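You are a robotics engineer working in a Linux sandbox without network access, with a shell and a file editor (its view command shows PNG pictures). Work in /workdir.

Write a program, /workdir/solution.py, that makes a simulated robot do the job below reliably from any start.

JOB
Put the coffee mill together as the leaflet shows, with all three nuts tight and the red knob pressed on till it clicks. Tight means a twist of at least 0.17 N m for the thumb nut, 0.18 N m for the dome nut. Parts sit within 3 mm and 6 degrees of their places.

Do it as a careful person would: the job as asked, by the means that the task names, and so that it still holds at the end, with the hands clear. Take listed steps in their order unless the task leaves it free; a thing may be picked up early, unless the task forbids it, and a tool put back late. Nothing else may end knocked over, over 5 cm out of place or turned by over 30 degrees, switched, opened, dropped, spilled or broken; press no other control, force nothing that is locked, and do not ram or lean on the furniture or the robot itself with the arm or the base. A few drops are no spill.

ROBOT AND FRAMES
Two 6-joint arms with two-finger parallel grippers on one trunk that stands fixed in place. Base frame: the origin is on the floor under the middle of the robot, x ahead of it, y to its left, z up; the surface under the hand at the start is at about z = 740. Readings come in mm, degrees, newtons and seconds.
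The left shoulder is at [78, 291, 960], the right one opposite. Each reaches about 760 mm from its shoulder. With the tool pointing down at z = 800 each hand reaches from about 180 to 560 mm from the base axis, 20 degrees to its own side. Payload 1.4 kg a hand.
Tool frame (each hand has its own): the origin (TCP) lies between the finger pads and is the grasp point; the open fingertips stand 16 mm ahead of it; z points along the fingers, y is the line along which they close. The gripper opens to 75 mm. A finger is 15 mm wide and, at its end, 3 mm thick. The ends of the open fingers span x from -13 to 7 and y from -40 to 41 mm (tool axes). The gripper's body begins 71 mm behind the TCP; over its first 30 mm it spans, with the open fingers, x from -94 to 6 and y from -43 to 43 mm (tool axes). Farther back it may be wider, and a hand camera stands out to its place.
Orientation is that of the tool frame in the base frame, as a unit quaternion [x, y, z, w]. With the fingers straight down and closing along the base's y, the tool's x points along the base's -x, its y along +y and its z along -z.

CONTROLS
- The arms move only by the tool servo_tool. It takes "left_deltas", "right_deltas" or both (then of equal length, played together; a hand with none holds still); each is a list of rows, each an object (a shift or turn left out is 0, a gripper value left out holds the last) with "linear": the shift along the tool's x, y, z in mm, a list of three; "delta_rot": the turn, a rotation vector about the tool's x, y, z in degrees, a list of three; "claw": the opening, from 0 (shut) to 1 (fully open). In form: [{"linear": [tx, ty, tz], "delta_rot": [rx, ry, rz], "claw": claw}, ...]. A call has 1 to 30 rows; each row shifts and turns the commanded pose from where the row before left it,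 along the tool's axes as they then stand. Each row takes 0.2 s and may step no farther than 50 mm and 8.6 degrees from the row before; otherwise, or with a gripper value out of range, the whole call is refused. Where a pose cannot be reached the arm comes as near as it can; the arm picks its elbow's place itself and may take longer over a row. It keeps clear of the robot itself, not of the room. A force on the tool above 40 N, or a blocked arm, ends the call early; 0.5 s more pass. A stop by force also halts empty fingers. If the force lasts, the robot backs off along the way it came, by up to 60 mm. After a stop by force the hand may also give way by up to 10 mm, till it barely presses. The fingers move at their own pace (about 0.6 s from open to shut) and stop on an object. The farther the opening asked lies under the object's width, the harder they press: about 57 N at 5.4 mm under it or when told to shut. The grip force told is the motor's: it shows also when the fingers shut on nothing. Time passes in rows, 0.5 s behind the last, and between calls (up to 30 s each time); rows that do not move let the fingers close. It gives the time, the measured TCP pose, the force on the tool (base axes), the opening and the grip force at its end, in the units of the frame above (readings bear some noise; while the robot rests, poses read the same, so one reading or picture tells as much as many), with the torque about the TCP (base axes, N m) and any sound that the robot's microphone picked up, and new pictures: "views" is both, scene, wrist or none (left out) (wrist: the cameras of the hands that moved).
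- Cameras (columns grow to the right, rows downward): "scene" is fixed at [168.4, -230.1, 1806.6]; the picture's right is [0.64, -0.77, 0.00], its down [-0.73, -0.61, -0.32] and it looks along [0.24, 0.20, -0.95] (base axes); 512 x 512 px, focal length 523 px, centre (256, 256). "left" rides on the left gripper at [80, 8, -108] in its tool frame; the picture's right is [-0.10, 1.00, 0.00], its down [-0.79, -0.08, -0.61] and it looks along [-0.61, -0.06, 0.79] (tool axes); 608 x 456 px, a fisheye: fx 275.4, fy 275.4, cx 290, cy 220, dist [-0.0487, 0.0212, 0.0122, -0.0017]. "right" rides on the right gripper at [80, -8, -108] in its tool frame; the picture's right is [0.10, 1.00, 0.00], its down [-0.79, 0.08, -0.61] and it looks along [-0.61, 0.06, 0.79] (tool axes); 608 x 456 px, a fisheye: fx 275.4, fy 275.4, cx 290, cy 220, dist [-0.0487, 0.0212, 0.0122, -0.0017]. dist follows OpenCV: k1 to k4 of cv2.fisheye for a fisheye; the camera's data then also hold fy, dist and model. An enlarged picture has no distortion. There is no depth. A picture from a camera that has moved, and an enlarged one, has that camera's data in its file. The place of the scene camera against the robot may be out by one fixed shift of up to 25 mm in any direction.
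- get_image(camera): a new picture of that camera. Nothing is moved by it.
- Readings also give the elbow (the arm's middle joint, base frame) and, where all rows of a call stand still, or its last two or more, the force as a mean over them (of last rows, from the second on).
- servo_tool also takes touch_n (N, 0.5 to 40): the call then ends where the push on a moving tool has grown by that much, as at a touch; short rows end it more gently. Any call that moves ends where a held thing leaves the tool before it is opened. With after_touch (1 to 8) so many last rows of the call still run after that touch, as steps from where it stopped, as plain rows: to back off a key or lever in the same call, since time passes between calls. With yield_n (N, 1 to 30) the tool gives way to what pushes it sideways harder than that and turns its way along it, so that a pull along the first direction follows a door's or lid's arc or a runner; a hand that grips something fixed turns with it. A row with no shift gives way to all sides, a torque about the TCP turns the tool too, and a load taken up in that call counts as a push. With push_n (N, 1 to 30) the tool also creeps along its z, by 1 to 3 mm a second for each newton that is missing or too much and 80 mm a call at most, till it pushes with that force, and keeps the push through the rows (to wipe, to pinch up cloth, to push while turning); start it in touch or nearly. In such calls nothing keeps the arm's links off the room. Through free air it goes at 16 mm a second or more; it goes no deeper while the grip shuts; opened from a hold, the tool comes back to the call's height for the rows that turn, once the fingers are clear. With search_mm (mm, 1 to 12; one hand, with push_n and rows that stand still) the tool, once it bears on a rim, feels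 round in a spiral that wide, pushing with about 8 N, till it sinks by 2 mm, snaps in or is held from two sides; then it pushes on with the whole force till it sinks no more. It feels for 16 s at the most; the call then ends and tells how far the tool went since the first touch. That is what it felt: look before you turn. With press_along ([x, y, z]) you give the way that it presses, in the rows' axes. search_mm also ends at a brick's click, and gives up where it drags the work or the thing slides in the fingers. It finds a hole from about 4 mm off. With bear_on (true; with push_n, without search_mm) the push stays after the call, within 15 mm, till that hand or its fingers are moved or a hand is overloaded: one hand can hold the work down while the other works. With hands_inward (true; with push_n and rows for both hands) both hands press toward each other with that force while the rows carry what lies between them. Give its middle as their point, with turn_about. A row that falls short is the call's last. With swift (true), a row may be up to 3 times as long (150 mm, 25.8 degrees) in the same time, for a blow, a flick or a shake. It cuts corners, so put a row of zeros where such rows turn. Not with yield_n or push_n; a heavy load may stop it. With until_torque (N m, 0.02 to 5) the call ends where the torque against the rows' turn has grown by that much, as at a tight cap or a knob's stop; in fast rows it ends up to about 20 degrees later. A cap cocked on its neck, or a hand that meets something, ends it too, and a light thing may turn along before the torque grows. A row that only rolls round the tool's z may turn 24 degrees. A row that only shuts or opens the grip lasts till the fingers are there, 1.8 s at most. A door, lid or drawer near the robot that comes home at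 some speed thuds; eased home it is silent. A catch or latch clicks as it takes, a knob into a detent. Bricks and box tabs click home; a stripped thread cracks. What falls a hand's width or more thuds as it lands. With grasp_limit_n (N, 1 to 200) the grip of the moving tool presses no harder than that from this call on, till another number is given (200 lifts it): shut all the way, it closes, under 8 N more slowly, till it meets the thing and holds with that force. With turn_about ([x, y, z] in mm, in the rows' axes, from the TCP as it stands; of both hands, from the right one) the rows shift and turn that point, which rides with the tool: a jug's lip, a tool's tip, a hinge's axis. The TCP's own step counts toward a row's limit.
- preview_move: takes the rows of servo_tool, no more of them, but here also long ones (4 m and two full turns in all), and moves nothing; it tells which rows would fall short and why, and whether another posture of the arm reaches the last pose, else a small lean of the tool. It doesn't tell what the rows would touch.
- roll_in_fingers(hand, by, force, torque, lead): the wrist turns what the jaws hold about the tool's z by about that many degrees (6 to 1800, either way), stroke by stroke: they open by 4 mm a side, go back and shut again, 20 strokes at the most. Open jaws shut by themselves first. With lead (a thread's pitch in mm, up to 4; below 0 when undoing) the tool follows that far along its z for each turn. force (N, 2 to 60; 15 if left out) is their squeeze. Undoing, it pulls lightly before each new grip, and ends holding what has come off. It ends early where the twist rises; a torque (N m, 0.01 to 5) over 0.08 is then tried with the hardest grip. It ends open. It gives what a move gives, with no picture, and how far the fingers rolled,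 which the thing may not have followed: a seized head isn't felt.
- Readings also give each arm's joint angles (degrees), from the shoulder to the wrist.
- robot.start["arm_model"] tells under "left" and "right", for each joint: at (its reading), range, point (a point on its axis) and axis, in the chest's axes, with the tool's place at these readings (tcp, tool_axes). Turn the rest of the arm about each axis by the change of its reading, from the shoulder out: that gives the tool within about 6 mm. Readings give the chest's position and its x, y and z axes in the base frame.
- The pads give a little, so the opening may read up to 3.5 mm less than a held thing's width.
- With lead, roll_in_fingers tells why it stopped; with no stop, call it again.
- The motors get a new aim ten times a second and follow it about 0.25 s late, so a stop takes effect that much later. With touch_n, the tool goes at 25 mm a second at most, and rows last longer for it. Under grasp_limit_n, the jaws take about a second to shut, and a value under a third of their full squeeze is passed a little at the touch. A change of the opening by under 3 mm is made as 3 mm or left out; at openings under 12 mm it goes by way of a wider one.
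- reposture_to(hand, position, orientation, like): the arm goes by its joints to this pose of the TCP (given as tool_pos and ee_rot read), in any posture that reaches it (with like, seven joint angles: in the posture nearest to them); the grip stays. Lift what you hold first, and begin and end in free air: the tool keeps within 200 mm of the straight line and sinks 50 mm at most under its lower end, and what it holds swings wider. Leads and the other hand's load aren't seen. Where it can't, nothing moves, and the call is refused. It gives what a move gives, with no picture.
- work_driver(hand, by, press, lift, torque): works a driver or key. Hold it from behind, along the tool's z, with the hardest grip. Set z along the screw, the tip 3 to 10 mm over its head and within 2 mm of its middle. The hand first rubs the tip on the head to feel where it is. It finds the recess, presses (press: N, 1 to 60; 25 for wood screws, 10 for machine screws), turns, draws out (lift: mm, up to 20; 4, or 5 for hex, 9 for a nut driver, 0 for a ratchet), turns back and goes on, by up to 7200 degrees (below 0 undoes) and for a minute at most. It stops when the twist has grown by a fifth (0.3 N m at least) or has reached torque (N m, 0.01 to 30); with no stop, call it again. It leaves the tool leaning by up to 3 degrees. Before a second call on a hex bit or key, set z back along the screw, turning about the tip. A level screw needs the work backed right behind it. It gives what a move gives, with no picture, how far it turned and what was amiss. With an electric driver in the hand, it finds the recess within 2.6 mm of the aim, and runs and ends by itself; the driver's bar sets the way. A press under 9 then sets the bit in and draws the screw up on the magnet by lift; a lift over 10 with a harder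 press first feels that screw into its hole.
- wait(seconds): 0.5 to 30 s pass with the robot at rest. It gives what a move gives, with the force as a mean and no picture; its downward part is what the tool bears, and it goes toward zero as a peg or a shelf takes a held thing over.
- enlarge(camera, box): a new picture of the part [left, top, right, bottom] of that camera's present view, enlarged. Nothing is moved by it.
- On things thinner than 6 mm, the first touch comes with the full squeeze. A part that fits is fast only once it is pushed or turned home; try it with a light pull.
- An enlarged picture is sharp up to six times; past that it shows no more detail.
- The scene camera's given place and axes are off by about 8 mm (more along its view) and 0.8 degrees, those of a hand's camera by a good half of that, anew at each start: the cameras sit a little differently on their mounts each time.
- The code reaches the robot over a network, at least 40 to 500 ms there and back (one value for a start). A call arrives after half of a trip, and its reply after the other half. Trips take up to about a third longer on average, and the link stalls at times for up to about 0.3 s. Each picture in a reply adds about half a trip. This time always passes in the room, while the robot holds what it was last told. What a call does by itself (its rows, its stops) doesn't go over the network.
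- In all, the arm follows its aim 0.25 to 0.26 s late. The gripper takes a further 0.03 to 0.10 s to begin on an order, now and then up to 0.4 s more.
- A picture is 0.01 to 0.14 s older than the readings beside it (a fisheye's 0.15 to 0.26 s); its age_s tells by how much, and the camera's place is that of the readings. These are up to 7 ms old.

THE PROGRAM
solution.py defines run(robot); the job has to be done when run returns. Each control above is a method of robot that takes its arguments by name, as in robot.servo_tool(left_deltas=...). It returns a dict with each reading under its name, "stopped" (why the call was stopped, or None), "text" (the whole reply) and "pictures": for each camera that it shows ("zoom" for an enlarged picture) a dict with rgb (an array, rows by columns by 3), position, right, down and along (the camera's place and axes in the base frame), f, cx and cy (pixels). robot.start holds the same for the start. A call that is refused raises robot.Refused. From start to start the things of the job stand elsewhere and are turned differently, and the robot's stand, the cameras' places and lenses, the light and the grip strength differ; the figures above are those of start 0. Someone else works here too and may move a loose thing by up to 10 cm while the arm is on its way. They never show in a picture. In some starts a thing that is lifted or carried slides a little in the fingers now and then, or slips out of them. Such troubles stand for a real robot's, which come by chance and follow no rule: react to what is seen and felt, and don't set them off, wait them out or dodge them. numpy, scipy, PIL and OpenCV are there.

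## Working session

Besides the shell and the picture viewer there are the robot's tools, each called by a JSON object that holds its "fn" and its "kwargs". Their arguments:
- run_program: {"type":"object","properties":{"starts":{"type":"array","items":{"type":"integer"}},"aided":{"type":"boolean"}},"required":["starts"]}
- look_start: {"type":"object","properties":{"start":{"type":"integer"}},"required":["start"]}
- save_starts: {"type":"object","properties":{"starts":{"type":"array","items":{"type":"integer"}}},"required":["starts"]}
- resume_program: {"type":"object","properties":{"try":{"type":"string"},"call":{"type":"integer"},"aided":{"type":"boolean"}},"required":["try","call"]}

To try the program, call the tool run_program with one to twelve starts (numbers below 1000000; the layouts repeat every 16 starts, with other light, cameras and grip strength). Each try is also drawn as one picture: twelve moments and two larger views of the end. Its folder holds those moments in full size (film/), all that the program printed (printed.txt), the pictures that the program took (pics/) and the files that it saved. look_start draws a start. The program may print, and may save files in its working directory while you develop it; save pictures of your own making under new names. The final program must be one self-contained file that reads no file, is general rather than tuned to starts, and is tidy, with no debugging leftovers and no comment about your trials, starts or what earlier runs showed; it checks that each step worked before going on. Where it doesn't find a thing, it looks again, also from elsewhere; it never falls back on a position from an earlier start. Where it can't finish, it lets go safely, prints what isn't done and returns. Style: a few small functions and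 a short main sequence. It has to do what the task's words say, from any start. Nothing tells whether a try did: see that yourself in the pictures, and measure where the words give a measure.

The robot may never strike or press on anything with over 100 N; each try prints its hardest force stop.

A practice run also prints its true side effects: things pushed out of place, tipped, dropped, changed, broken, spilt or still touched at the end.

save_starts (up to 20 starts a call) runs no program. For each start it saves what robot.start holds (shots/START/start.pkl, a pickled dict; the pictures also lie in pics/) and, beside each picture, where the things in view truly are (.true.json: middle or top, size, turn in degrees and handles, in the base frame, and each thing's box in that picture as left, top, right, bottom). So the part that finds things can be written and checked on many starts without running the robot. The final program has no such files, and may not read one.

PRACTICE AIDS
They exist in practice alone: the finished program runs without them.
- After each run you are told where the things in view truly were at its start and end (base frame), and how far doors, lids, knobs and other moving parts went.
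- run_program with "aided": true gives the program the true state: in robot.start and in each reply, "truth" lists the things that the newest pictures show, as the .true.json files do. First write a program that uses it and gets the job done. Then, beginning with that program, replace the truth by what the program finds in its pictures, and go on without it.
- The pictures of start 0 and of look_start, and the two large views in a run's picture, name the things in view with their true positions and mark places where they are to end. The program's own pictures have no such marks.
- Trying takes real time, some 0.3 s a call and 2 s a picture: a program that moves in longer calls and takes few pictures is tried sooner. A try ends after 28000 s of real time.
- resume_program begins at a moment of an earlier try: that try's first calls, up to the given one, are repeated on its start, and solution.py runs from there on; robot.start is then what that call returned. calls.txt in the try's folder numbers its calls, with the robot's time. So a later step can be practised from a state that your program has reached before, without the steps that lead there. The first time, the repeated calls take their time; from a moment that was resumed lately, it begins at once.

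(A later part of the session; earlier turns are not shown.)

```bash
cd /workdir; cat src/a_geometry.py src/b_vision.py
```

```text
"""Puts the coffee mill together in the order of its leaflet.

Parts are found by fitting their outlines to the hand cameras' pictures. Sightings of the case
calibrate the arms, and every step is looked at before the next one begins. Units: mm, degrees, N.
"""
from functools import cache
from itertools import product

import cv2
import numpy as np
from scipy.spatial import ConvexHull
from scipy.spatial.transform import Rotation

MAT = 740.0
inv, norm = np.linalg.inv, np.linalg.norm


class Failed(Exception):
    """A step did not work."""


# ---------------------------------------------------------------- geometry

def unit(v):
    return v / (norm(v, axis=-1, keepdims=True) + 1e-12)


def frame(place=(0, 0, 0), turn=(0, 0, 0)):
    """A pose from a position and a rotation vector."""
    pose = np.eye(4)
    pose[:3, :3] = cv2.Rodrigues(np.radians(np.array(turn, float)))[0]
    pose[:3, 3] = place
    return pose


def shift(x=0, y=0, z=0):
    return frame((x, y, z))


def turn(x=0, y=0, z=0):
    return frame(turn=(x, y, z))


def twist(six):
    return frame(six[:3], six[3:])


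def untwist(pose):
    return np.r_[pose[:3, 3], Rotation.from_matrix(pose[:3, :3]).as_rotvec(degrees=True)]


def apply(pose, points):
    return np.asarray(points, float) @ pose[:3, :3].T + pose[:3, 3]


def between(a, b, share):
    step = untwist(inv(a) @ b)
    return a @ twist(step * share)


def wrap(angle, period=360):
    return (angle + period / 2) % period - period / 2


def heading(vector):
    return np.degrees(np.arctan2(vector[1], vector[0]))


def lean(pose):
    """The angle between a pose's z and the vertical."""
    return np.degrees(np.arccos(np.clip(pose[2, 2], -1, 1)))


def above(pose, height):
    return shift(z=height) @ pose


def about(place, rotation):
    """A turn about a place."""
    return frame(place, rotation) @ frame(-np.asarray(place))


def on_mat(x, y, yaw=0):
    return frame((x, y, MAT), (0, 0, yaw))


def pointing(place, yaw, tilt):
    """A tool pose, fingers down but leaning by tilt toward the heading yaw."""
    return frame(place, (0, 0, yaw)) @ turn(y=180 - tilt)


def slopes(function, at, step=1e-3):
    """The Jacobian of a function by differences."""
    value = function(at)
    return np.stack([(function(at + step * d) - value) / step for d in np.eye(len(at))], -1)


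# ---------------------------------------------------------------- kinematics

SIDES = {"left": 1, "right": -1}
RANGES = np.array([[-148, 148], [-88, 118], [20, 175], [-88, 88], [-88, 88], [-118, 118]], float)
AXES = (2, 1, 1, 1, 0, 2)
LINKS = ([0, 0, 0], [20, 0, 0], [0, 0, 264], [245, 0, 60], [0, 0, -74], [0, 0, 0])
ZEROS = (0, 0, -90, -90, 0, 0)
FLANGE = frame((-44, 0, -166.3), (0, 180, 0))
MASSES = ((1, [0, 0, 132], 1.2), (2, [120, 0, 50], 1.0), (3, [20, 0, -40], 0.45), (4, [0, 0, -10], 0.4),
          (5, [0, 0, -70], 0.7))


def shoulder(side):
    return np.array([60.0, 300.0 * SIDES[side], 960.0])


def chain(side, joints):
    """The frames of the six joints and of the tool."""
    frames = [frame(shoulder(side))]
    for link, axis, zero, angle in zip(LINKS, AXES, ZEROS, joints):
        frames.append(frames[-1] @ frame(link, np.eye(3)[axis] * (angle + zero)))
    return np.array(frames[1:] + [frames[-1] @ FLANGE])


def forward(side, joints):
    return chain(side, joints)[-1]


def inverse(side, pose):
    """The joint angles for a tool pose; not-a-number where it is too far."""
    wrist = pose @ inv(FLANGE)
    swing = heading(wrist[:3, 3] - shoulder(side))
    wrist = turn(z=-swing) @ frame(-shoulder(side)) @ wrist
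    pitch, bend, roll = Rotation.from_matrix(wrist[:3, :3]).as_euler("YXZ", degrees=True)
    x, _, z = wrist[:3, 3] - apply(turn(y=pitch), LINKS[4]) - LINKS[1]
    upper, fore = norm(LINKS[2]), norm(LINKS[3])
    cosine = (x * x + z * z - upper ** 2 - fore ** 2) / (2 * upper * fore)
    if abs(cosine) > 1:
        return np.full(6, np.nan)
    knee = np.arccos(cosine)
    lift = heading([z, x]) - heading([upper + fore * cosine, fore * np.sin(knee)])
    elbow = np.degrees(knee) + heading(LINKS[3][::2])
    return np.array([swing, lift, elbow, pitch + 180 - lift - elbow, bend, roll])


def leeway(joints):
    """How far the joints are from their limits."""
    return np.nan_to_num(np.minimum(joints - RANGES[:, 0], RANGES[:, 1] - joints).min(), nan=-99)


def torques(frames, place, force, moment=(0, 0, 0)):
    """The joint torques (N m) of a force at a place and a moment."""
    axes = frames[np.arange(6), :3, AXES]
    return ((np.cross(place - frames[:6, :3, 3], force) / 1000 + moment) * axes).sum(1)


def own_weight(side, joints):
    frames = chain(side, joints)
    return sum(torques(frames, apply(frames[link], at), [0, 0, -9.81 * mass]) * (np.arange(6) <= link)
               for link, at, mass in MASSES)
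# ---------------------------------------------------------------- shapes and pictures

class Shape:
    """A body as convex solids, with the edges that show on it and points on its skin."""

    def __init__(self, step=1.5, rough=0):
        """step: the spacing of its edge points; rough: how far the true edges stray from them."""
        self.step, self.rough, self.solids, self.cones, self.rims = step, rough, [], [], []
        self.points, self.ways, self.skin = np.zeros((3, 0, 3))

    def solid(self, corners):
        corners = np.array(corners, float)
        hull = ConvexHull(corners)
        self.solids.append(np.unique(hull.equations.round(5), axis=0))
        shares = np.array([(i, j, 12 - i - j) for i in range(13) for j in range(13 - i)]) / 12
        skin = np.vstack([corners, (shares @ corners[hull.simplices]).reshape(-1, 3)])
        self.skin = np.r_[self.skin, skin[np.unique(np.round(skin / 7), axis=0, return_index=True)[1]]]
        return self

    def edge(self, points, ways):
        self.points, self.ways = np.r_[self.points, points], np.r_[self.ways, ways]
        return self

    def marks(self, length):
        count = int(length / self.step) + 1
        return (np.arange(count)[:, None] + 0.5) / count

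    def line(self, *corners):
        for a, b in zip(np.array(corners[:-1], float), np.array(corners[1:], float)):
            shares = self.marks(norm(b - a))
            self.edge(a + shares * (b - a), 0 * shares + unit(b - a))
        return self

    def ring(self, radius, z, x=0, arc=(0, 360)):
        first, span = np.radians([arc[0], arc[1] - arc[0]])
        a = first + span * self.marks(max(radius, 2 * self.step) * span)
        return self.edge(np.c_[x + radius * np.cos(a), radius * np.sin(a), z + 0 * a],
                         np.c_[-np.sin(a), np.cos(a), 0 * a])

    def square(self, xs, ys, z):
        return self.line(*[(xs[i], ys[j], z) for i, j in ((0, 0), (1, 0), (1, 1), (0, 1), (0, 0))])

    def block(self, xs, ys, zs):
        return self.solid([(x, y, z) for x in xs for y in ys for z in zs])

    def box(self, xs, ys, zs):
        for x, y in ((x, y) for x in xs for y in ys):
            self.line((x, y, zs[0]), (x, y, zs[1]))
        return self.block(xs, ys, zs).square(xs, ys, zs[0]).square(xs, ys, zs[1])

    def turned(self, *profile, x=0, outline=True):
        """A round solid from (radius, z) pairs."""
        for (r0, z0), (r1, z1) in zip(profile, profile[1:] if outline else ()):
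            self.cones.append((np.array([x, 0., z0]), np.array([x, 0., z1]), r0, r1))
        return self.solid([(x + r * np.cos(a), r * np.sin(a), z)
                           for r, z in profile for a in np.radians(range(0, 360, 15))])

    def rounded(self, *profile):
        """A smooth round solid, of which only the silhouette shows."""
        normals = np.r_[[(0, -1)], unit(np.diff(profile, axis=0)) @ [[0, -1], [1, 0]], [(0, 1)]]
        self.rims += [(Shape(self.step).ring(*corner), *pair) for corner, *pair in zip(profile, normals, normals[1:])]
        return self.turned(*profile)

    def add(self, other, pose=np.eye(4)):
        self.solids += other.placed(pose)
        self.cones += [(apply(pose, a), apply(pose, b), *radii) for a, b, *radii in other.cones]
        self.skin = np.r_[self.skin, apply(pose, other.skin)]
        return self.edge(apply(pose, other.points), other.ways @ pose[:3, :3].T)

    def placed(self, pose):
        back = inv(pose)
        return [planes @ back for planes in self.solids]

    def middle(self):
        return (self.skin.min(0) + self.skin.max(0)) / 2

    def radius(self):
        return norm(self.skin - self.middle(), axis=1).max()

    def outline(self, eye):
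        """The edges and the silhouette lines of the round solids, as seen from eye."""
        points, ways = [self.points], [self.ways]
        for a, b, r0, r1 in self.cones:
            axis, shares = unit(b - a), self.marks(norm(b - a))
            height = (eye - a) @ axis
            out = eye - a - height * axis
            cosine = (r0 + (r1 - r0) * height / norm(b - a)) / norm(out)
            for sine in np.sqrt(1 - cosine ** 2) * np.array([1, -1]) if abs(cosine) < 1 else ():
                side = cosine * unit(out) + sine * np.cross(axis, unit(out))
                low, high = a + r0 * side, b + r1 * side
                points.append(low + shares * (high - low))
                ways.append(0 * shares + unit(high - low))
        for rim, below, above in self.rims:
            sights = eye - rim.points
            sights = np.c_[(sights[:, :2] * unit(rim.points[:, :2])).sum(1), sights[:, 2]]
            grazed = (sights @ below) * (sights @ above) < 0
            points.append(rim.points[grazed])
            ways.append(rim.ways[grazed])
        return np.vstack(points), np.vstack(ways)


def hidden(points, eye, solids):
    """Which points lie behind one of the solids."""
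    behind = np.zeros(len(points), bool)
    for planes in solids:
        rate = (eye - points) @ planes[:, :3].T
        share = (-0.06 - points @ planes[:, :3].T - planes[:, 3]) / np.where(abs(rate) < 1e-9, 1e-9, rate)
        behind |= np.where(rate < 0, share, 0).max(1).clip(0) < np.where(rate >= 0, share, 1).min(1)
    return behind


def gap(points, solids):
    """Roughly the least distance from the points to the solids; below 0 inside."""
    return min([(points @ planes[:, :3].T + planes[:, 3]).max(1).min(initial=999) for planes in solids] + [999])


def tint(vivid):
    """The logarithms of green over red and of green over blue."""
    return (vivid[..., 1:2] - vivid[..., ::2]) / 2.8


class View:
    """A picture with its camera's pose and the solids that stand in its way."""

    def __init__(self, picture, camera, screens=()):
        self.rgb, self.camera, self.screens = picture["rgb"], camera, list(screens)
        self.f, self.dist = picture["f"], picture.get("dist")
        self.centre = np.array([picture["cx"], picture["cy"]]) - 0.5
        image = cv2.GaussianBlur(np.log(self.rgb.astype(np.float32) + 20), (0, 0), 1.0)
        self.vivid, self.grains, self.copies = cv2.transform(image, 2.8 * np.eye(3) - 2 / 3), {}, {}
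        self.noise = np.median(norm(self.vivid[2::4] - self.vivid[:-2:4], axis=2)) / 2

    def shrunk(self, factor):
        """The same view with fewer pixels."""
        if factor > 1 and factor not in self.copies:
            rgb = cv2.resize(self.rgb, None, fx=1 / factor, fy=1 / factor, interpolation=cv2.INTER_AREA)
            cx, cy = (self.centre + 0.5) / factor
            picture = {"rgb": rgb, "f": self.f / factor, "cx": cx, "cy": cy, "dist": self.dist}
            self.copies[factor] = View(picture, self.camera, self.screens)
        return self.copies.get(factor, self)

    def bend(self, angle):
        return 1 + angle ** 2 * np.polyval(self.dist[::-1], angle ** 2)

    def project(self, points):
        local = apply(inv(self.camera), points)
        if self.dist is None:
            return local[..., :2] / local[..., 2:].clip(1e-3) * self.f + self.centre
        angle = np.arctan2(norm(local[..., :2], axis=-1, keepdims=True), local[..., 2:])
        return unit(local[..., :2]) * angle * self.bend(angle) * self.f + self.centre

    def ray(self, pixels):
        flat = (np.asarray(pixels, float) - self.centre) / self.f
        size = norm(flat, axis=-1, keepdims=True)
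        angle = np.arctan(size)
        for _ in range(0 if self.dist is None else 8):
            angle = size / self.bend(angle)
        return np.concatenate([unit(flat) * np.sin(angle), np.cos(angle)], -1) @ self.camera[:3, :3].T

    def inside(self, pixels, border=4):
        return ((pixels > border) & (pixels < np.array(self.rgb.shape[1::-1]) - border - 1)).all(-1)

    def tints(self, points):
        """The tints at those of the points that are in the picture."""
        pixels = self.project(points)
        return tint(self.vivid[tuple(pixels[self.inside(pixels)].round().astype(int).T[::-1])])

    def edges(self, shape, pose, others=()):
        """The visible edge points of a shape, their pixels and their normals in the picture."""
        eye = self.camera[:3, 3]
        points, ways = shape.outline(apply(inv(pose), eye))
        places = apply(pose, points)
        pixels = self.project(places)
        runs = self.project(apply(pose, points + 0.1 * ways)) - pixels
        keep = np.flatnonzero(self.inside(pixels) & (norm(runs, axis=1) * norm(places - eye, axis=1) > 0.02 * self.f))
        keep = keep[~hidden(places[keep], eye, [*shape.placed(pose), *others, *self.screens])]
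        return points[keep], pixels[keep], unit(runs[keep]) @ [[0, 1], [-1, 0]]

    def match(self, pixels, normals, width):
        """How far along each normal the picture's nearest edge lies, and how clear it is."""
        reach = int(2 * width) + 3
        steps, profile = np.arange(-reach, reach + 1), 0
        for aside in (-2, 0, 2):
            spots = (pixels + aside * normals @ [[0, 1], [-1, 0]])[:, None] + steps[:, None] * normals[:, None]
            profile = profile + cv2.remap(self.vivid, spots.astype(np.float32), None, cv2.INTER_CUBIC,
                                          borderMode=cv2.BORDER_REPLICATE) / 3
        slope = norm(profile[:, 2:] - profile[:, :-2], axis=2) / 2
        a, b, c, steps = slope[:, :-2], slope[:, 1:-1], slope[:, 2:], steps[2:-2]
        peaks = (b >= a) & (b > c)
        best = (peaks * (b - self.noise).clip(1e-4, 0.12) ** 0.8 * np.exp(-0.5 * (steps / width) ** 2)).argmax(1)
        a, b, c, peak = (table[np.arange(len(best)), best] for table in (a, b, c, peaks))
        clear = peak * ((b - 1.4 * self.noise) / 0.03).clip(0, 1)
        return steps[best] + peak * 0.5 * (a - c) / np.minimum(a - 2 * b + c, -1e-6), clear

    def grain(self, scale):
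        """The directions of the picture's edges at a coarser scale, as doubled angles."""
        if scale not in self.grains:
            small = cv2.resize(self.vivid, None, fx=1 / scale, fy=1 / scale, interpolation=cv2.INTER_AREA)
            gx, gy = cv2.Sobel(small, -1, 1, 0) / 8, cv2.Sobel(small, -1, 0, 1) / 8
            xx, yy, xy = (gx * gx).sum(2), (gy * gy).sum(2), (gx * gy).sum(2)
            self.grains[scale] = cv2.GaussianBlur(np.dstack([xx - yy, 2 * xy]) / (xx + yy + 3e-3)[..., None], (0, 0), 0.8)
        return self.grains[scale]

    def detail(self, place):
        """Pixels per mm at a place."""
        return self.f / norm(place - self.camera[:3, 3])

    def sweep(self, shape, pose, reach, slack=1.0, others=()):
        """Slides the outline over the picture by up to reach mm; gives the best score and pose."""
        middle = apply(pose, shape.middle())
        sight = middle - self.camera[:3, 3]
        _, pixels, normals = self.edges(shape, pose, others)
        scale = max(1, round(slack * self.detail(middle)))
        cells = int(reach * self.detail(middle) / scale) + 1
        size = 2 * cells + 1
        grain, votes = np.pad(self.grain(scale), ((cells, cells + 1),) * 2 + ((0, 0),)), np.zeros((size, size))
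        for (x, y), (nx, ny) in zip(((pixels + 0.5) / scale).astype(int), normals.astype(np.float32)):
            votes += grain[y:y + size, x:x + size] @ np.array([nx * nx - ny * ny, 2 * nx * ny])
        slide = (np.array(np.unravel_index(votes.argmax(), votes.shape))[::-1] - cells) * scale
        moved = frame(self.ray(self.project(middle) + slide) * norm(sight) - sight) @ pose
        return votes.max() / max(len(pixels), 30), moved


def within(shifts, turns, axes=np.eye(4)):
    """The information matrix of a pose that is known to so many mm and degrees along these axes."""
    both = np.kron(np.eye(2), axes[:3, :3])
    return both @ np.diag(np.r_[np.ones(3) * shifts, np.ones(3) * turns] ** -2.0) @ both.T


def hinged(shape, pivot, holds):
    """The information matrix about a shape's middle, from one about a pivot."""
    away = frame(pivot - shape.middle())
    rates = slopes(lambda x: untwist(inv(away) @ twist(x) @ away), np.zeros(6))
    return rates.T @ holds @ rates


def fit(views, shape, pose, holds, slack=1.0, others=()):
    """Draws a shape's edges onto those of the pictures.

    holds: how well the pose is known before, about the shape's middle and in its axes.
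    slack: by how many mm the edges may be off at first.
    Gives the pose, the share of edges that were found and the information matrix.
    """
    middle, prior = frame(shape.middle()), pose
    views = [view.shrunk(round(2 * shape.rough * view.detail(pose[:3, 3])) / 2) for view in views]
    widest = np.clip(1.3 * slack * views[0].detail(apply(pose, shape.middle())), 2, 20)
    for width in [*np.geomspace(widest, 1.5, int(np.log(widest) * 2.5) + 1), 1.5]:
        rows, misses, weights = [], [], []
        for view in views:
            points, pixels, normals = view.edges(shape, pose, others)
            if len(points):
                miss, weight = view.match(pixels, normals, width)
                points = points - middle[:3, 3]
                rows.append(slopes(lambda x: (view.project(apply(pose @ middle @ twist(x), points)) * normals).sum(1),
                                   np.zeros(6), 0.01))
                misses.append(miss)
                weights.append(weight)
        if not rows:
            return pose, 0.0, holds
        rows, miss, weight = np.vstack(rows), np.concatenate(misses), np.concatenate(weights)
        away, step = untwist(inv(prior @ middle) @ pose @ middle), np.zeros(6)
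        for _ in range(6):
            trust = weight / (1 + ((miss - rows @ step) / (0.5 * width)) ** 2) ** 2 / (4 + width ** 2)
            information = rows.T @ (rows * trust[:, None]) + holds
            step = np.linalg.solve(information, rows.T @ (trust * miss) - holds @ away)
        pose = pose @ middle @ twist(step) @ inv(middle)
    found = weight * np.exp(-0.5 * ((miss - rows @ step) / 1.5) ** 2)
    return pose, found.sum() / max(len(found), 15), information


def seek(view, shape, guesses, reach, holds, others=(), tries=1, slack=1.0):
    """Sweeps each guess over the picture and fits the most promising ones."""
    swept = sorted((view.sweep(shape, guess, reach, slack, others) for guess in guesses), key=lambda s: -s[0])
    return max((fit([view], shape, pose, holds, 1.5 * slack, others) for _, pose in swept[:tries]),
               key=lambda result: result[1])


def refit(view, shape, pose, holds, reach, others):
    """Fits a shape near where it should be; gives its pose and the share of its edges that were found."""
    guesses = [view.sweep(shape, pose, reach, 0.8, others)[1], pose]
    return max((fit([view], shape, guess, holds, 1.2, others)[:2] for guess in guesses), key=lambda result: result[1])
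```

```bash
cd /workdir; cat src/c_parts.py src/d_arm.py
```

```text
# ---------------------------------------------------------------- the parts (origin: middle of the foot)

TOP = 100.0
FRONT = Shape(3).line((-44.2, -62, 12), (-44.2, -62, 54), (44.2, -62, 54), (44.2, -62, 12))
FRONT.add(Shape(3).square((-25, 25), (64.4, 80.7), 0), frame((0, -62.1, 0), (90, 0, 0)))


def case_shape():
    """The drawer's opening faces -y."""
    case = Shape(4).block((-70, 70), (-70, 70), (0, 11)).square((-70, 70), (-70, 70), 11)
    case.box((-62, 62), (-62, 62), (12, 88.5)).box((-66.8, 66.8), (-66.8, 66.8), (88.5, TOP)).add(FRONT)
    half = Shape(2).ring(39.8, TOP, arc=(0, 180)).ring(21.7, TOP, arc=(18, 162))
    half.line((22, -5.45, TOP), (26.8, -5.45, TOP), (26.8, 5.45, TOP), (22, 5.45, TOP))
    half.add(Shape(2).turned((2.45, TOP), (2.45, 111)), shift(48, 48))
    return case.add(half).add(half, turn(z=180))


def drawer_shape():
    """The origin lies on the back of the front panel; the box runs along +y."""
    drawer = Shape(3).box((-47.5, 47.5), (-7.6, 0), (0, 45)).block((-43.1, 43.1), (0, 103), (0, 5))
    drawer.block((-43.1, -38.2), (0, 103), (0, 38)).block((38.2, 43.1), (0, 103), (0, 38)).block((-40, 40), (100.5, 105.6), (0, 38))
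    for z in (0, 38.2):
        drawer.line((-43.1, 0, z), (-43.1, 99, z)).line((43.1, 0, z), (43.1, 99, z)).line((-38, 105.6, z), (38, 105.6, z))
    drawer.line((-38.2, 0, 38.2), (-38.2, 100.5, 38.2), (38.2, 100.5, 38.2), (38.2, 0, 38.2))
    pull = Shape().turned((5, 0), (5, 9)).turned((8.9, 10.1), (8.9, 18.1)).ring(8.9, 10.1).ring(7.9, 19.1)
    return drawer.add(pull, frame((0, -7.6, 24.5), (90, 0, 0)))


def spindle_shape():
    spindle = Shape().turned((4, 0), (4, 10), outline=False).turned((15.25, 11.1), (15.25, 15), (7.35, 33.4))
    spindle.ring(15.25, 11.1).ring(7.35, 33.4).turned((5, 33.4), (5, 93)).ring(5, 93)
    return spindle.box((-3.3, 3.3), (-3.3, 3.3), (93, 103.6)).turned((3, 103.6), (3, 112)).ring(2, 112.8)


SQUARE = Shape(0.5).box((-3.3, 3.3), (-3.3, 3.3), (93, 103.6))


def ring_shape():
    ring = Shape(1).turned((20.8, 0.5), (20.8, 21.5)).ring(20.8, 0.4).ring(20.8, 22).ring(17.5, 22)
    return ring.box((20, 25.65), (-4.1, 4.1), (0, 8.9)).box((-25.65, -20), (-4.1, 4.1), (0, 8.9))


def hopper_shape():
    hopper = Shape(2).turned((25.15, 0), (25.15, 16.3)).turned((25.15, 16.3), (33, 34.3), (33, 41))
    hopper.ring(25.15, 2.5).ring(33, 46).ring(30.35, 46).ring(11.05, 41.5).ring(7.35, 41.5)
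    ear = Shape(2).block((23, 60), (-8.9, 8.9), (0, 2.5)).turned((11.85, 0), (11.85, 2.5), x=67.9, outline=False)
    for z in (0, 2.5):
        ear.ring(11.85, z, 67.9, (-125, 125)).line((24, 8.9, z), (58, 8.9, z)).line((24, -8.9, z), (58, -8.9, z))
    return hopper.add(ear.ring(3.4, 2.5, 67.9)).add(ear, turn(z=180))


def crank_shape():
    crank = Shape().turned((10.8, 0), (10.8, 11.6)).ring(10.8, 0.6).ring(10.8, 11.6)
    crank.square((-3.63, 3.63), (-3.63, 3.63), 11.6).turned((9.8, 0), (9.8, 8.2), x=82).ring(9.8, 0.6, 82).ring(9.8, 8.2, 82)
    crank.turned((3, 8.2), (3, 24.5), x=82).ring(2, 25.6, 82).block((8, 74), (-5.85, 5.85), (0, 7.2))
    for y, z in ((y, z) for y in (-5.85, 5.85) for z in (0.6, 7.2)):
        crank.line((10, y, z), (72, y, z))
    return crank


@cache
def hand_shape(width):
    """The gripper in its tool frame; only the fingers have edges."""
    finger = Shape().solid([(x, width / 2 + y, z) for z, back, thick in ((16, -6, 2.5), (-7, -26, 7), (-30, -46, 15.5))
                            for x in (6.5, back) for y in (0, thick)])
    finger.solid([(x, width / 2 + y, z) for z, back, thick in ((-30, -46, 15.5), (-43, -62, 20), (-57, -95, 24), (-70, -95, 24))
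                  for x in (6.5, back) for y in (0, thick)])
    for line in (((6.5, 2.8, 14.5), (6.5, 7.28, -10.44), (6.5, 15.41, -30)), ((-8.88, 0, 14), (-37.42, 1.22, -20)),
                 ((6.5, 0.6, 16), (6.5, 1.8, 16))):
        finger.line(*(np.array(line) + (0, width / 2, 0)))
    hand = Shape().add(finger).add(finger, np.diag([1., -1, 1, 1])).block((-95, 6.5), (-45, 45), (-100, -70))
    return hand.block((-120, 0), (-45, 45), (-200, -100))


@cache
def gripper(width):
    """The hand with its camera."""
    return Shape().add(hand_shape(width)).block((65, 103), (-28, 28), (-137, -100)).block((0, 65), (-15, 15), (-127, -112))


KIT = ("drawer", "spindle", "ring burr", "hopper", "thumb nut", "thumb nut", "bush", "lid", "collar", "crank", "dome nut", "knob")
SLAB_EDGE = Shape(5).block((150, 163), (-220, 220), (845, 857)).line((163, -220, 857), (163, 220, 857))
POST = Shape().turned((85, 860), (85, 1020), outline=False)
TRUNK = Shape().block((-100, 163), (-500, 500), (815, 860)).add(POST, shift(60, 300)).add(POST, shift(60, -300))
SHAPES = {
    "case": case_shape(), "drawer": drawer_shape(), "spindle": spindle_shape(), "ring burr": ring_shape(),
    "hopper": hopper_shape(), "crank": crank_shape(), "block": Shape(2).box((-30, 30), (-30, 30), (0, 20)).ring(4.5, 20),
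    "thumb nut": Shape(1).turned((6.95, 0), (6.95, 4.4)).turned((12.15, 4.4), (12.15, 13))
    .ring(6.95, 0).ring(12.15, 4.5).ring(11.5, 14).ring(2.8, 14),
    "bush": Shape(1).turned((7.1, 0), (7.1, 8.5)).turned((10.45, 8.5), (10.45, 26.9))
    .ring(7.1, 0.2).ring(10.45, 8.5).ring(10.45, 27).ring(5.3, 27),
    "lid": Shape().turned((33.9, 0.2), (33.9, 2), (14.9, 5), outline=False).turned((14.9, 5), (14.9, 13.5))
    .ring(33.9, 0.2).ring(33.9, 2).ring(14.9, 5).ring(14.45, 14).ring(11.05, 14),
    "collar": Shape(1).turned((16.95, 0.7), (16.95, 8), outline=False).ring(16.95, 0.7).ring(16.07, 9).ring(5.43, 9),
    "dome nut": Shape(1, 0.35).turned((11.3, 0), (12.66, 1.06), (12.79, 10)).ring(12.66, 1.06).ring(12.79, 10).ring(3.3, 0)
    .rounded((12.76, 10), (9.65, 15.5), (5.5, 17.2), (0.5, 17.7)),
    "knob": Shape(1).turned((10.05, 0), (10.05, 18)).ring(10.05, 0).ring(10.05, 18).ring(4.5, 0)
    .rounded((10.1, 18), (14.05, 23.3), (14.05, 31.45), (10.6, 34.5), (3, 36)),
}
# ---------------------------------------------------------------- one arm

# An arm's errors: joint offsets, give per N m, play, the place of its base and that of its camera.
USUAL_ERRORS = np.r_[np.zeros(6), 0, 0.055, 0.03, 0.28, 0.6, 0, 0.17, 0.06, 0.03, 0.03, 0.11, 0.07,
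                     0, 0, -2, 0, -1.15, 0, np.zeros(6)]
ERROR_SPREAD = np.r_[0.8, 1, 1, 3.5, 2.5, 3, 0.001, 0.03, 0.06, 0.2, 0.3, 0.001, np.full(6, 0.035),
                     4, 4, 2, 0.35, 0.35, 0.1, 3, 3, 4, 0.35, 0.35, 0.35]
FRICTION = np.array([0.3, 1.15, 0.9, 0.85, 0.7, 0.6])
SUBSETS = [np.flatnonzero([n >> joint & 1 for joint in range(6)]) for n in range(1, 64)]
STIFFNESS = np.array([1.4, 1.4, 1.4, 0.165, 0.165, 0.165])
OPEN, NO_LOAD = 75.0, (np.zeros(3), 0)


def camera_pose(picture):
    axes = np.array([picture["right"], picture["down"], picture["along"]]).T
    return frame(picture["position"], Rotation.from_matrix(axes).as_rotvec(degrees=True))


class Arm:
    """Moves a soft arm by its joints, against their friction, and tells where it truly is."""

    def __init__(self, robot, side):
        self.robot, self.side, self.errors = robot, side, USUAL_ERRORS.copy()
        self.reply = robot.start
        self.joints = self.order = inverse(side, self.reading(robot.start))
        self.flank, self.drag = np.zeros(6), np.array([-FRICTION, FRICTION])
        self.width, self.load, self.busy = OPEN, NO_LOAD, False
        self.bound_for, self.haven, self.shunned, self.clicks = None, None, [], 0
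        self.lens = robot.start["pictures"][side]
        self.mount = inv(self.reading(robot.start)) @ camera_pose(self.lens)
        self.fingers = inv(self.mount)
        self.find_fingers()

    def find_fingers(self):
        """Measures where the fingers sit before the camera."""
        view, hand = View(self.lens, self.mount), hand_shape(OPEN)
        guesses = [frame(self.mount[:3, 2] * depth) for depth in range(-12, 13, 2)]
        pose, found, _ = seek(view, hand, guesses, 10, within(5, 0.3), tries=4, slack=0.7)
        if found > 0.5:
            self.fingers = inv(self.mount) @ pose

    def reading(self, reply):
        rotation = Rotation.from_quat(reply[self.side + "_ee_rot"])
        return frame(reply[self.side + "_tool_pos"], rotation.as_rotvec(degrees=True))

    def camera(self, joints=None, flank=None, errors=None):
        joints, flank = self.joints if joints is None else joints, self.flank if flank is None else flank
        offset, give, play, base, mount = (self.errors if errors is None else errors).reshape(5, 6)
        true = joints + offset + give * own_weight(self.side, joints) - play * flank
        root = frame(shoulder(self.side))
        return root @ twist(base) @ inv(root) @ forward(self.side, true) @ self.mount @ twist(mount)

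    def hand(self, joints=None, flank=None):
        return self.camera(joints, flank) @ self.fingers

    @property
    def pose(self):
        return self.hand()

    def body(self):
        return Thing("hand", self.pose, gripper(round(self.width)))

    def off_trunk(self, joints, width):
        """How much nearer to the trunk the robot would let the hand come."""
        return gap(apply(forward(self.side, joints), gripper(width).skin), TRUNK.solids) - 4

    def solve(self, goal):
        """The joint readings at which the hand truly is at the goal."""
        aim = goal @ inv(self.hand()) @ forward(self.side, self.joints)
        for _ in range(3):
            joints = inverse(self.side, aim)
            if np.isnan(joints).any():
                break
            aim = aim @ inv(self.hand(joints, np.zeros(6))) @ goal
        return inverse(self.side, aim)

    def track(self, joints):
        play = USUAL_ERRORS[12:18]
        self.flank, self.joints = (self.flank + (joints - self.joints) / play).clip(-1, 1), joints

    def note(self, reply):
        self.track(inverse(self.side, self.reading(reply)))
        self.width, self.reply = reply[self.side + "_grip_width"], reply
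        self.clicks += "click" in reply["text"]
        log("joints", self)

    def ask(self, control, **arguments):
        try:
            return getattr(self.robot, control)(**arguments)
        except self.robot.Refused as refusal:
            raise Failed(f"{control} was refused: {refusal}") from refusal

    def sag(self, joints):
        """How far the joints give under the load: a weight at a point of the hand."""
        frames, (point, weight) = chain(self.side, joints), self.load
        return torques(frames, apply(frames[-1], point), [0, 0, -weight]) / STIFFNESS

    def send(self, orders, width=None, **options):
        """Plays commanded joint angles as rows, after setting the jaws to a width."""
        rows = [] if width is None else [{"claw": float(np.clip(width / OPEN, 0, 1))}]
        for order in (order - self.sag(order) for order in orders):
            first, whole = self.order, untwist(inv(forward(self.side, self.order)) @ forward(self.side, order))
            count = int(max(norm(whole[:3]) / 45, norm(whole[3:]) / (24 if options.get("swift") else 8))) + 1
            for k in range(1, count + 1):
                last, self.order = self.order, first + (order - first) * k / count
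                step = untwist(inv(forward(self.side, last)) @ forward(self.side, self.order))
                rows.append({"linear": step[:3].tolist(), "delta_rot": step[3:].tolist()})
        for k in range(0, len(rows), 30):
            self.note(self.ask("servo_tool", **{self.side + "_deltas": rows[k:k + 30]}, **options))
            if self.reply["stopped"] or any("out of reach" in key for key in self.reply):
                self.order = self.joints
                raise Failed(f"the {self.side} arm was held up: {self.reply['stopped'] or 'out of reach'}")

    def follow(self, path, **options):
        """Leads the joints along a path, ahead of it by their friction."""
        orders, last, lead = [], self.joints, self.order + self.sag(self.joints) - self.joints
        if min(leeway(joints) for joints in path) < 0:
            raise Failed(f"the {self.side} arm can't reach there")
        for joints in path:
            lead = (lead + 8 * (joints - last)).clip(*self.drag * 0.9)
            orders.append(joints + lead)
            last = joints
        self.send(orders + [orders[-1], orders[-1], last + self.drag.mean(0)], **options)

    def straight(self, goal, start=None, step=12):
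        """The joint path of a straight line."""
        start = self.hand() if start is None else start
        way = untwist(inv(start) @ goal)
        count = int(max(norm(way[:3]) / step, norm(way[3:]) / 6)) + 1
        return [self.solve(between(start, goal, k / count)) for k in range(1, count + 1)]

    def way(self, pose, point, weights):
        """The weighted shift of a point of the hand and its turn, from here to a pose, in the room's axes."""
        now = self.pose
        return np.r_[apply(pose, point) - apply(now, point), untwist(pose @ inv(now))[3:]] * weights

    def nudge(self, goal, point, weights):
        """One pulse toward the goal, by the few joints that help most."""
        rates = slopes(lambda joints: self.way(self.hand(joints), point, weights), self.joints)
        wanted = self.way(goal, point, weights)
        options = []
        for subset in SUBSETS:
            step = np.zeros(6)
            step[subset] = np.linalg.lstsq(rates[:, subset], wanted, rcond=None)[0]
            scatter = (0.09 * FRICTION ** 0.5 * (step != 0) + 0.15 * abs(step)) * norm(rates, axis=0)
            options.append((norm(wanted - rates @ step) ** 2 + norm(scatter) ** 2, tuple(step)))
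        step, before = np.array(min(options)[1]), self.joints
        way_of, up = np.sign(step), (step > 0).astype(int)
        step += (way_of - self.flank) * abs(way_of) * self.errors[12:18]
        rest = self.drag.mean(0)
        pulse = before + step + np.where(way_of, 1.1 * self.drag[up, range(6)], rest)
        self.send([pulse, pulse, before + step + rest])
        short = (before + step - self.joints) * abs(way_of)
        stuck = way_of * (abs(self.joints - before) < 0.05)
        self.drag[up, range(6)] += (0.4 * short + 0.03 * stuck).clip(-0.2, 0.2)
        self.drag = self.drag.clip([-2.2 * FRICTION, 0.2 * FRICTION], [-0.2 * FRICTION, 2.2 * FRICTION])

    def settle(self, goal, tolerance, point=(0, 0, 0), weights=(1, 1, 1, 0.5, 0.5, 0.5)):
        """Nudges the hand till this point of it is where the goal has it."""
        if abs(self.solve(goal) - self.joints)[:5].max() > 1.5:
            self.move(goal)
        for _ in range(8):
            if norm(self.way(goal, point, weights)) < tolerance:
                break
            self.nudge(goal, point, weights)

    def move(self, goal, tolerance=None):
        self.follow(self.straight(goal))
        if tolerance:
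            self.settle(goal, tolerance)

    def relax(self):
        """Stops pushing."""
        self.send([self.joints + self.drag.mean(0)])

    def jaws(self, width):
        self.send([], width)

    def resync(self):
        """Makes the robot's commanded pose the present one, as rows add up small errors."""
        pose = forward(self.side, self.joints)
        self.note(self.ask("reposture_to", hand=self.side, position=pose[:3, 3].tolist(),
                           orientation=Rotation.from_matrix(pose[:3, :3]).as_quat().tolist(),
                           like=self.reply[self.side + "_joint angles"]))
        self.order = inverse(self.side, pose)

    def look(self, place=None, radius=0):
        """A picture from the hand's camera: all of it, or enlarged to so many mm round a place."""
        camera = self.camera()
        if place is None:
            picture = self.ask("get_image", camera=self.side)["pictures"][self.side]
        else:
            middle = View(self.lens, camera).project(np.array(place, float)).clip(50, (558, 406))
            half = np.clip(self.lens["f"] * np.arctan2(radius, norm(place - camera[:3, 3])), 50, 170)
            box = np.r_[middle - half, middle + half].clip(0, (608, 456, 608, 456))
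            picture = self.ask("enlarge", camera=self.side, box=[int(edge) for edge in box])["pictures"]["zoom"]
        view = View(picture, camera, hand_shape(round(self.width)).placed(self.pose))
        view.arm, view.joints, view.flank = self, self.joints, self.flank
        return view


def swing(start, goal, step=4.0):
    """The joint path that turns all joints evenly."""
    count = int(abs(goal - start).max() / step) + 1
    return [start + (goal - start) * k / count for k in range(1, count + 1)]
```

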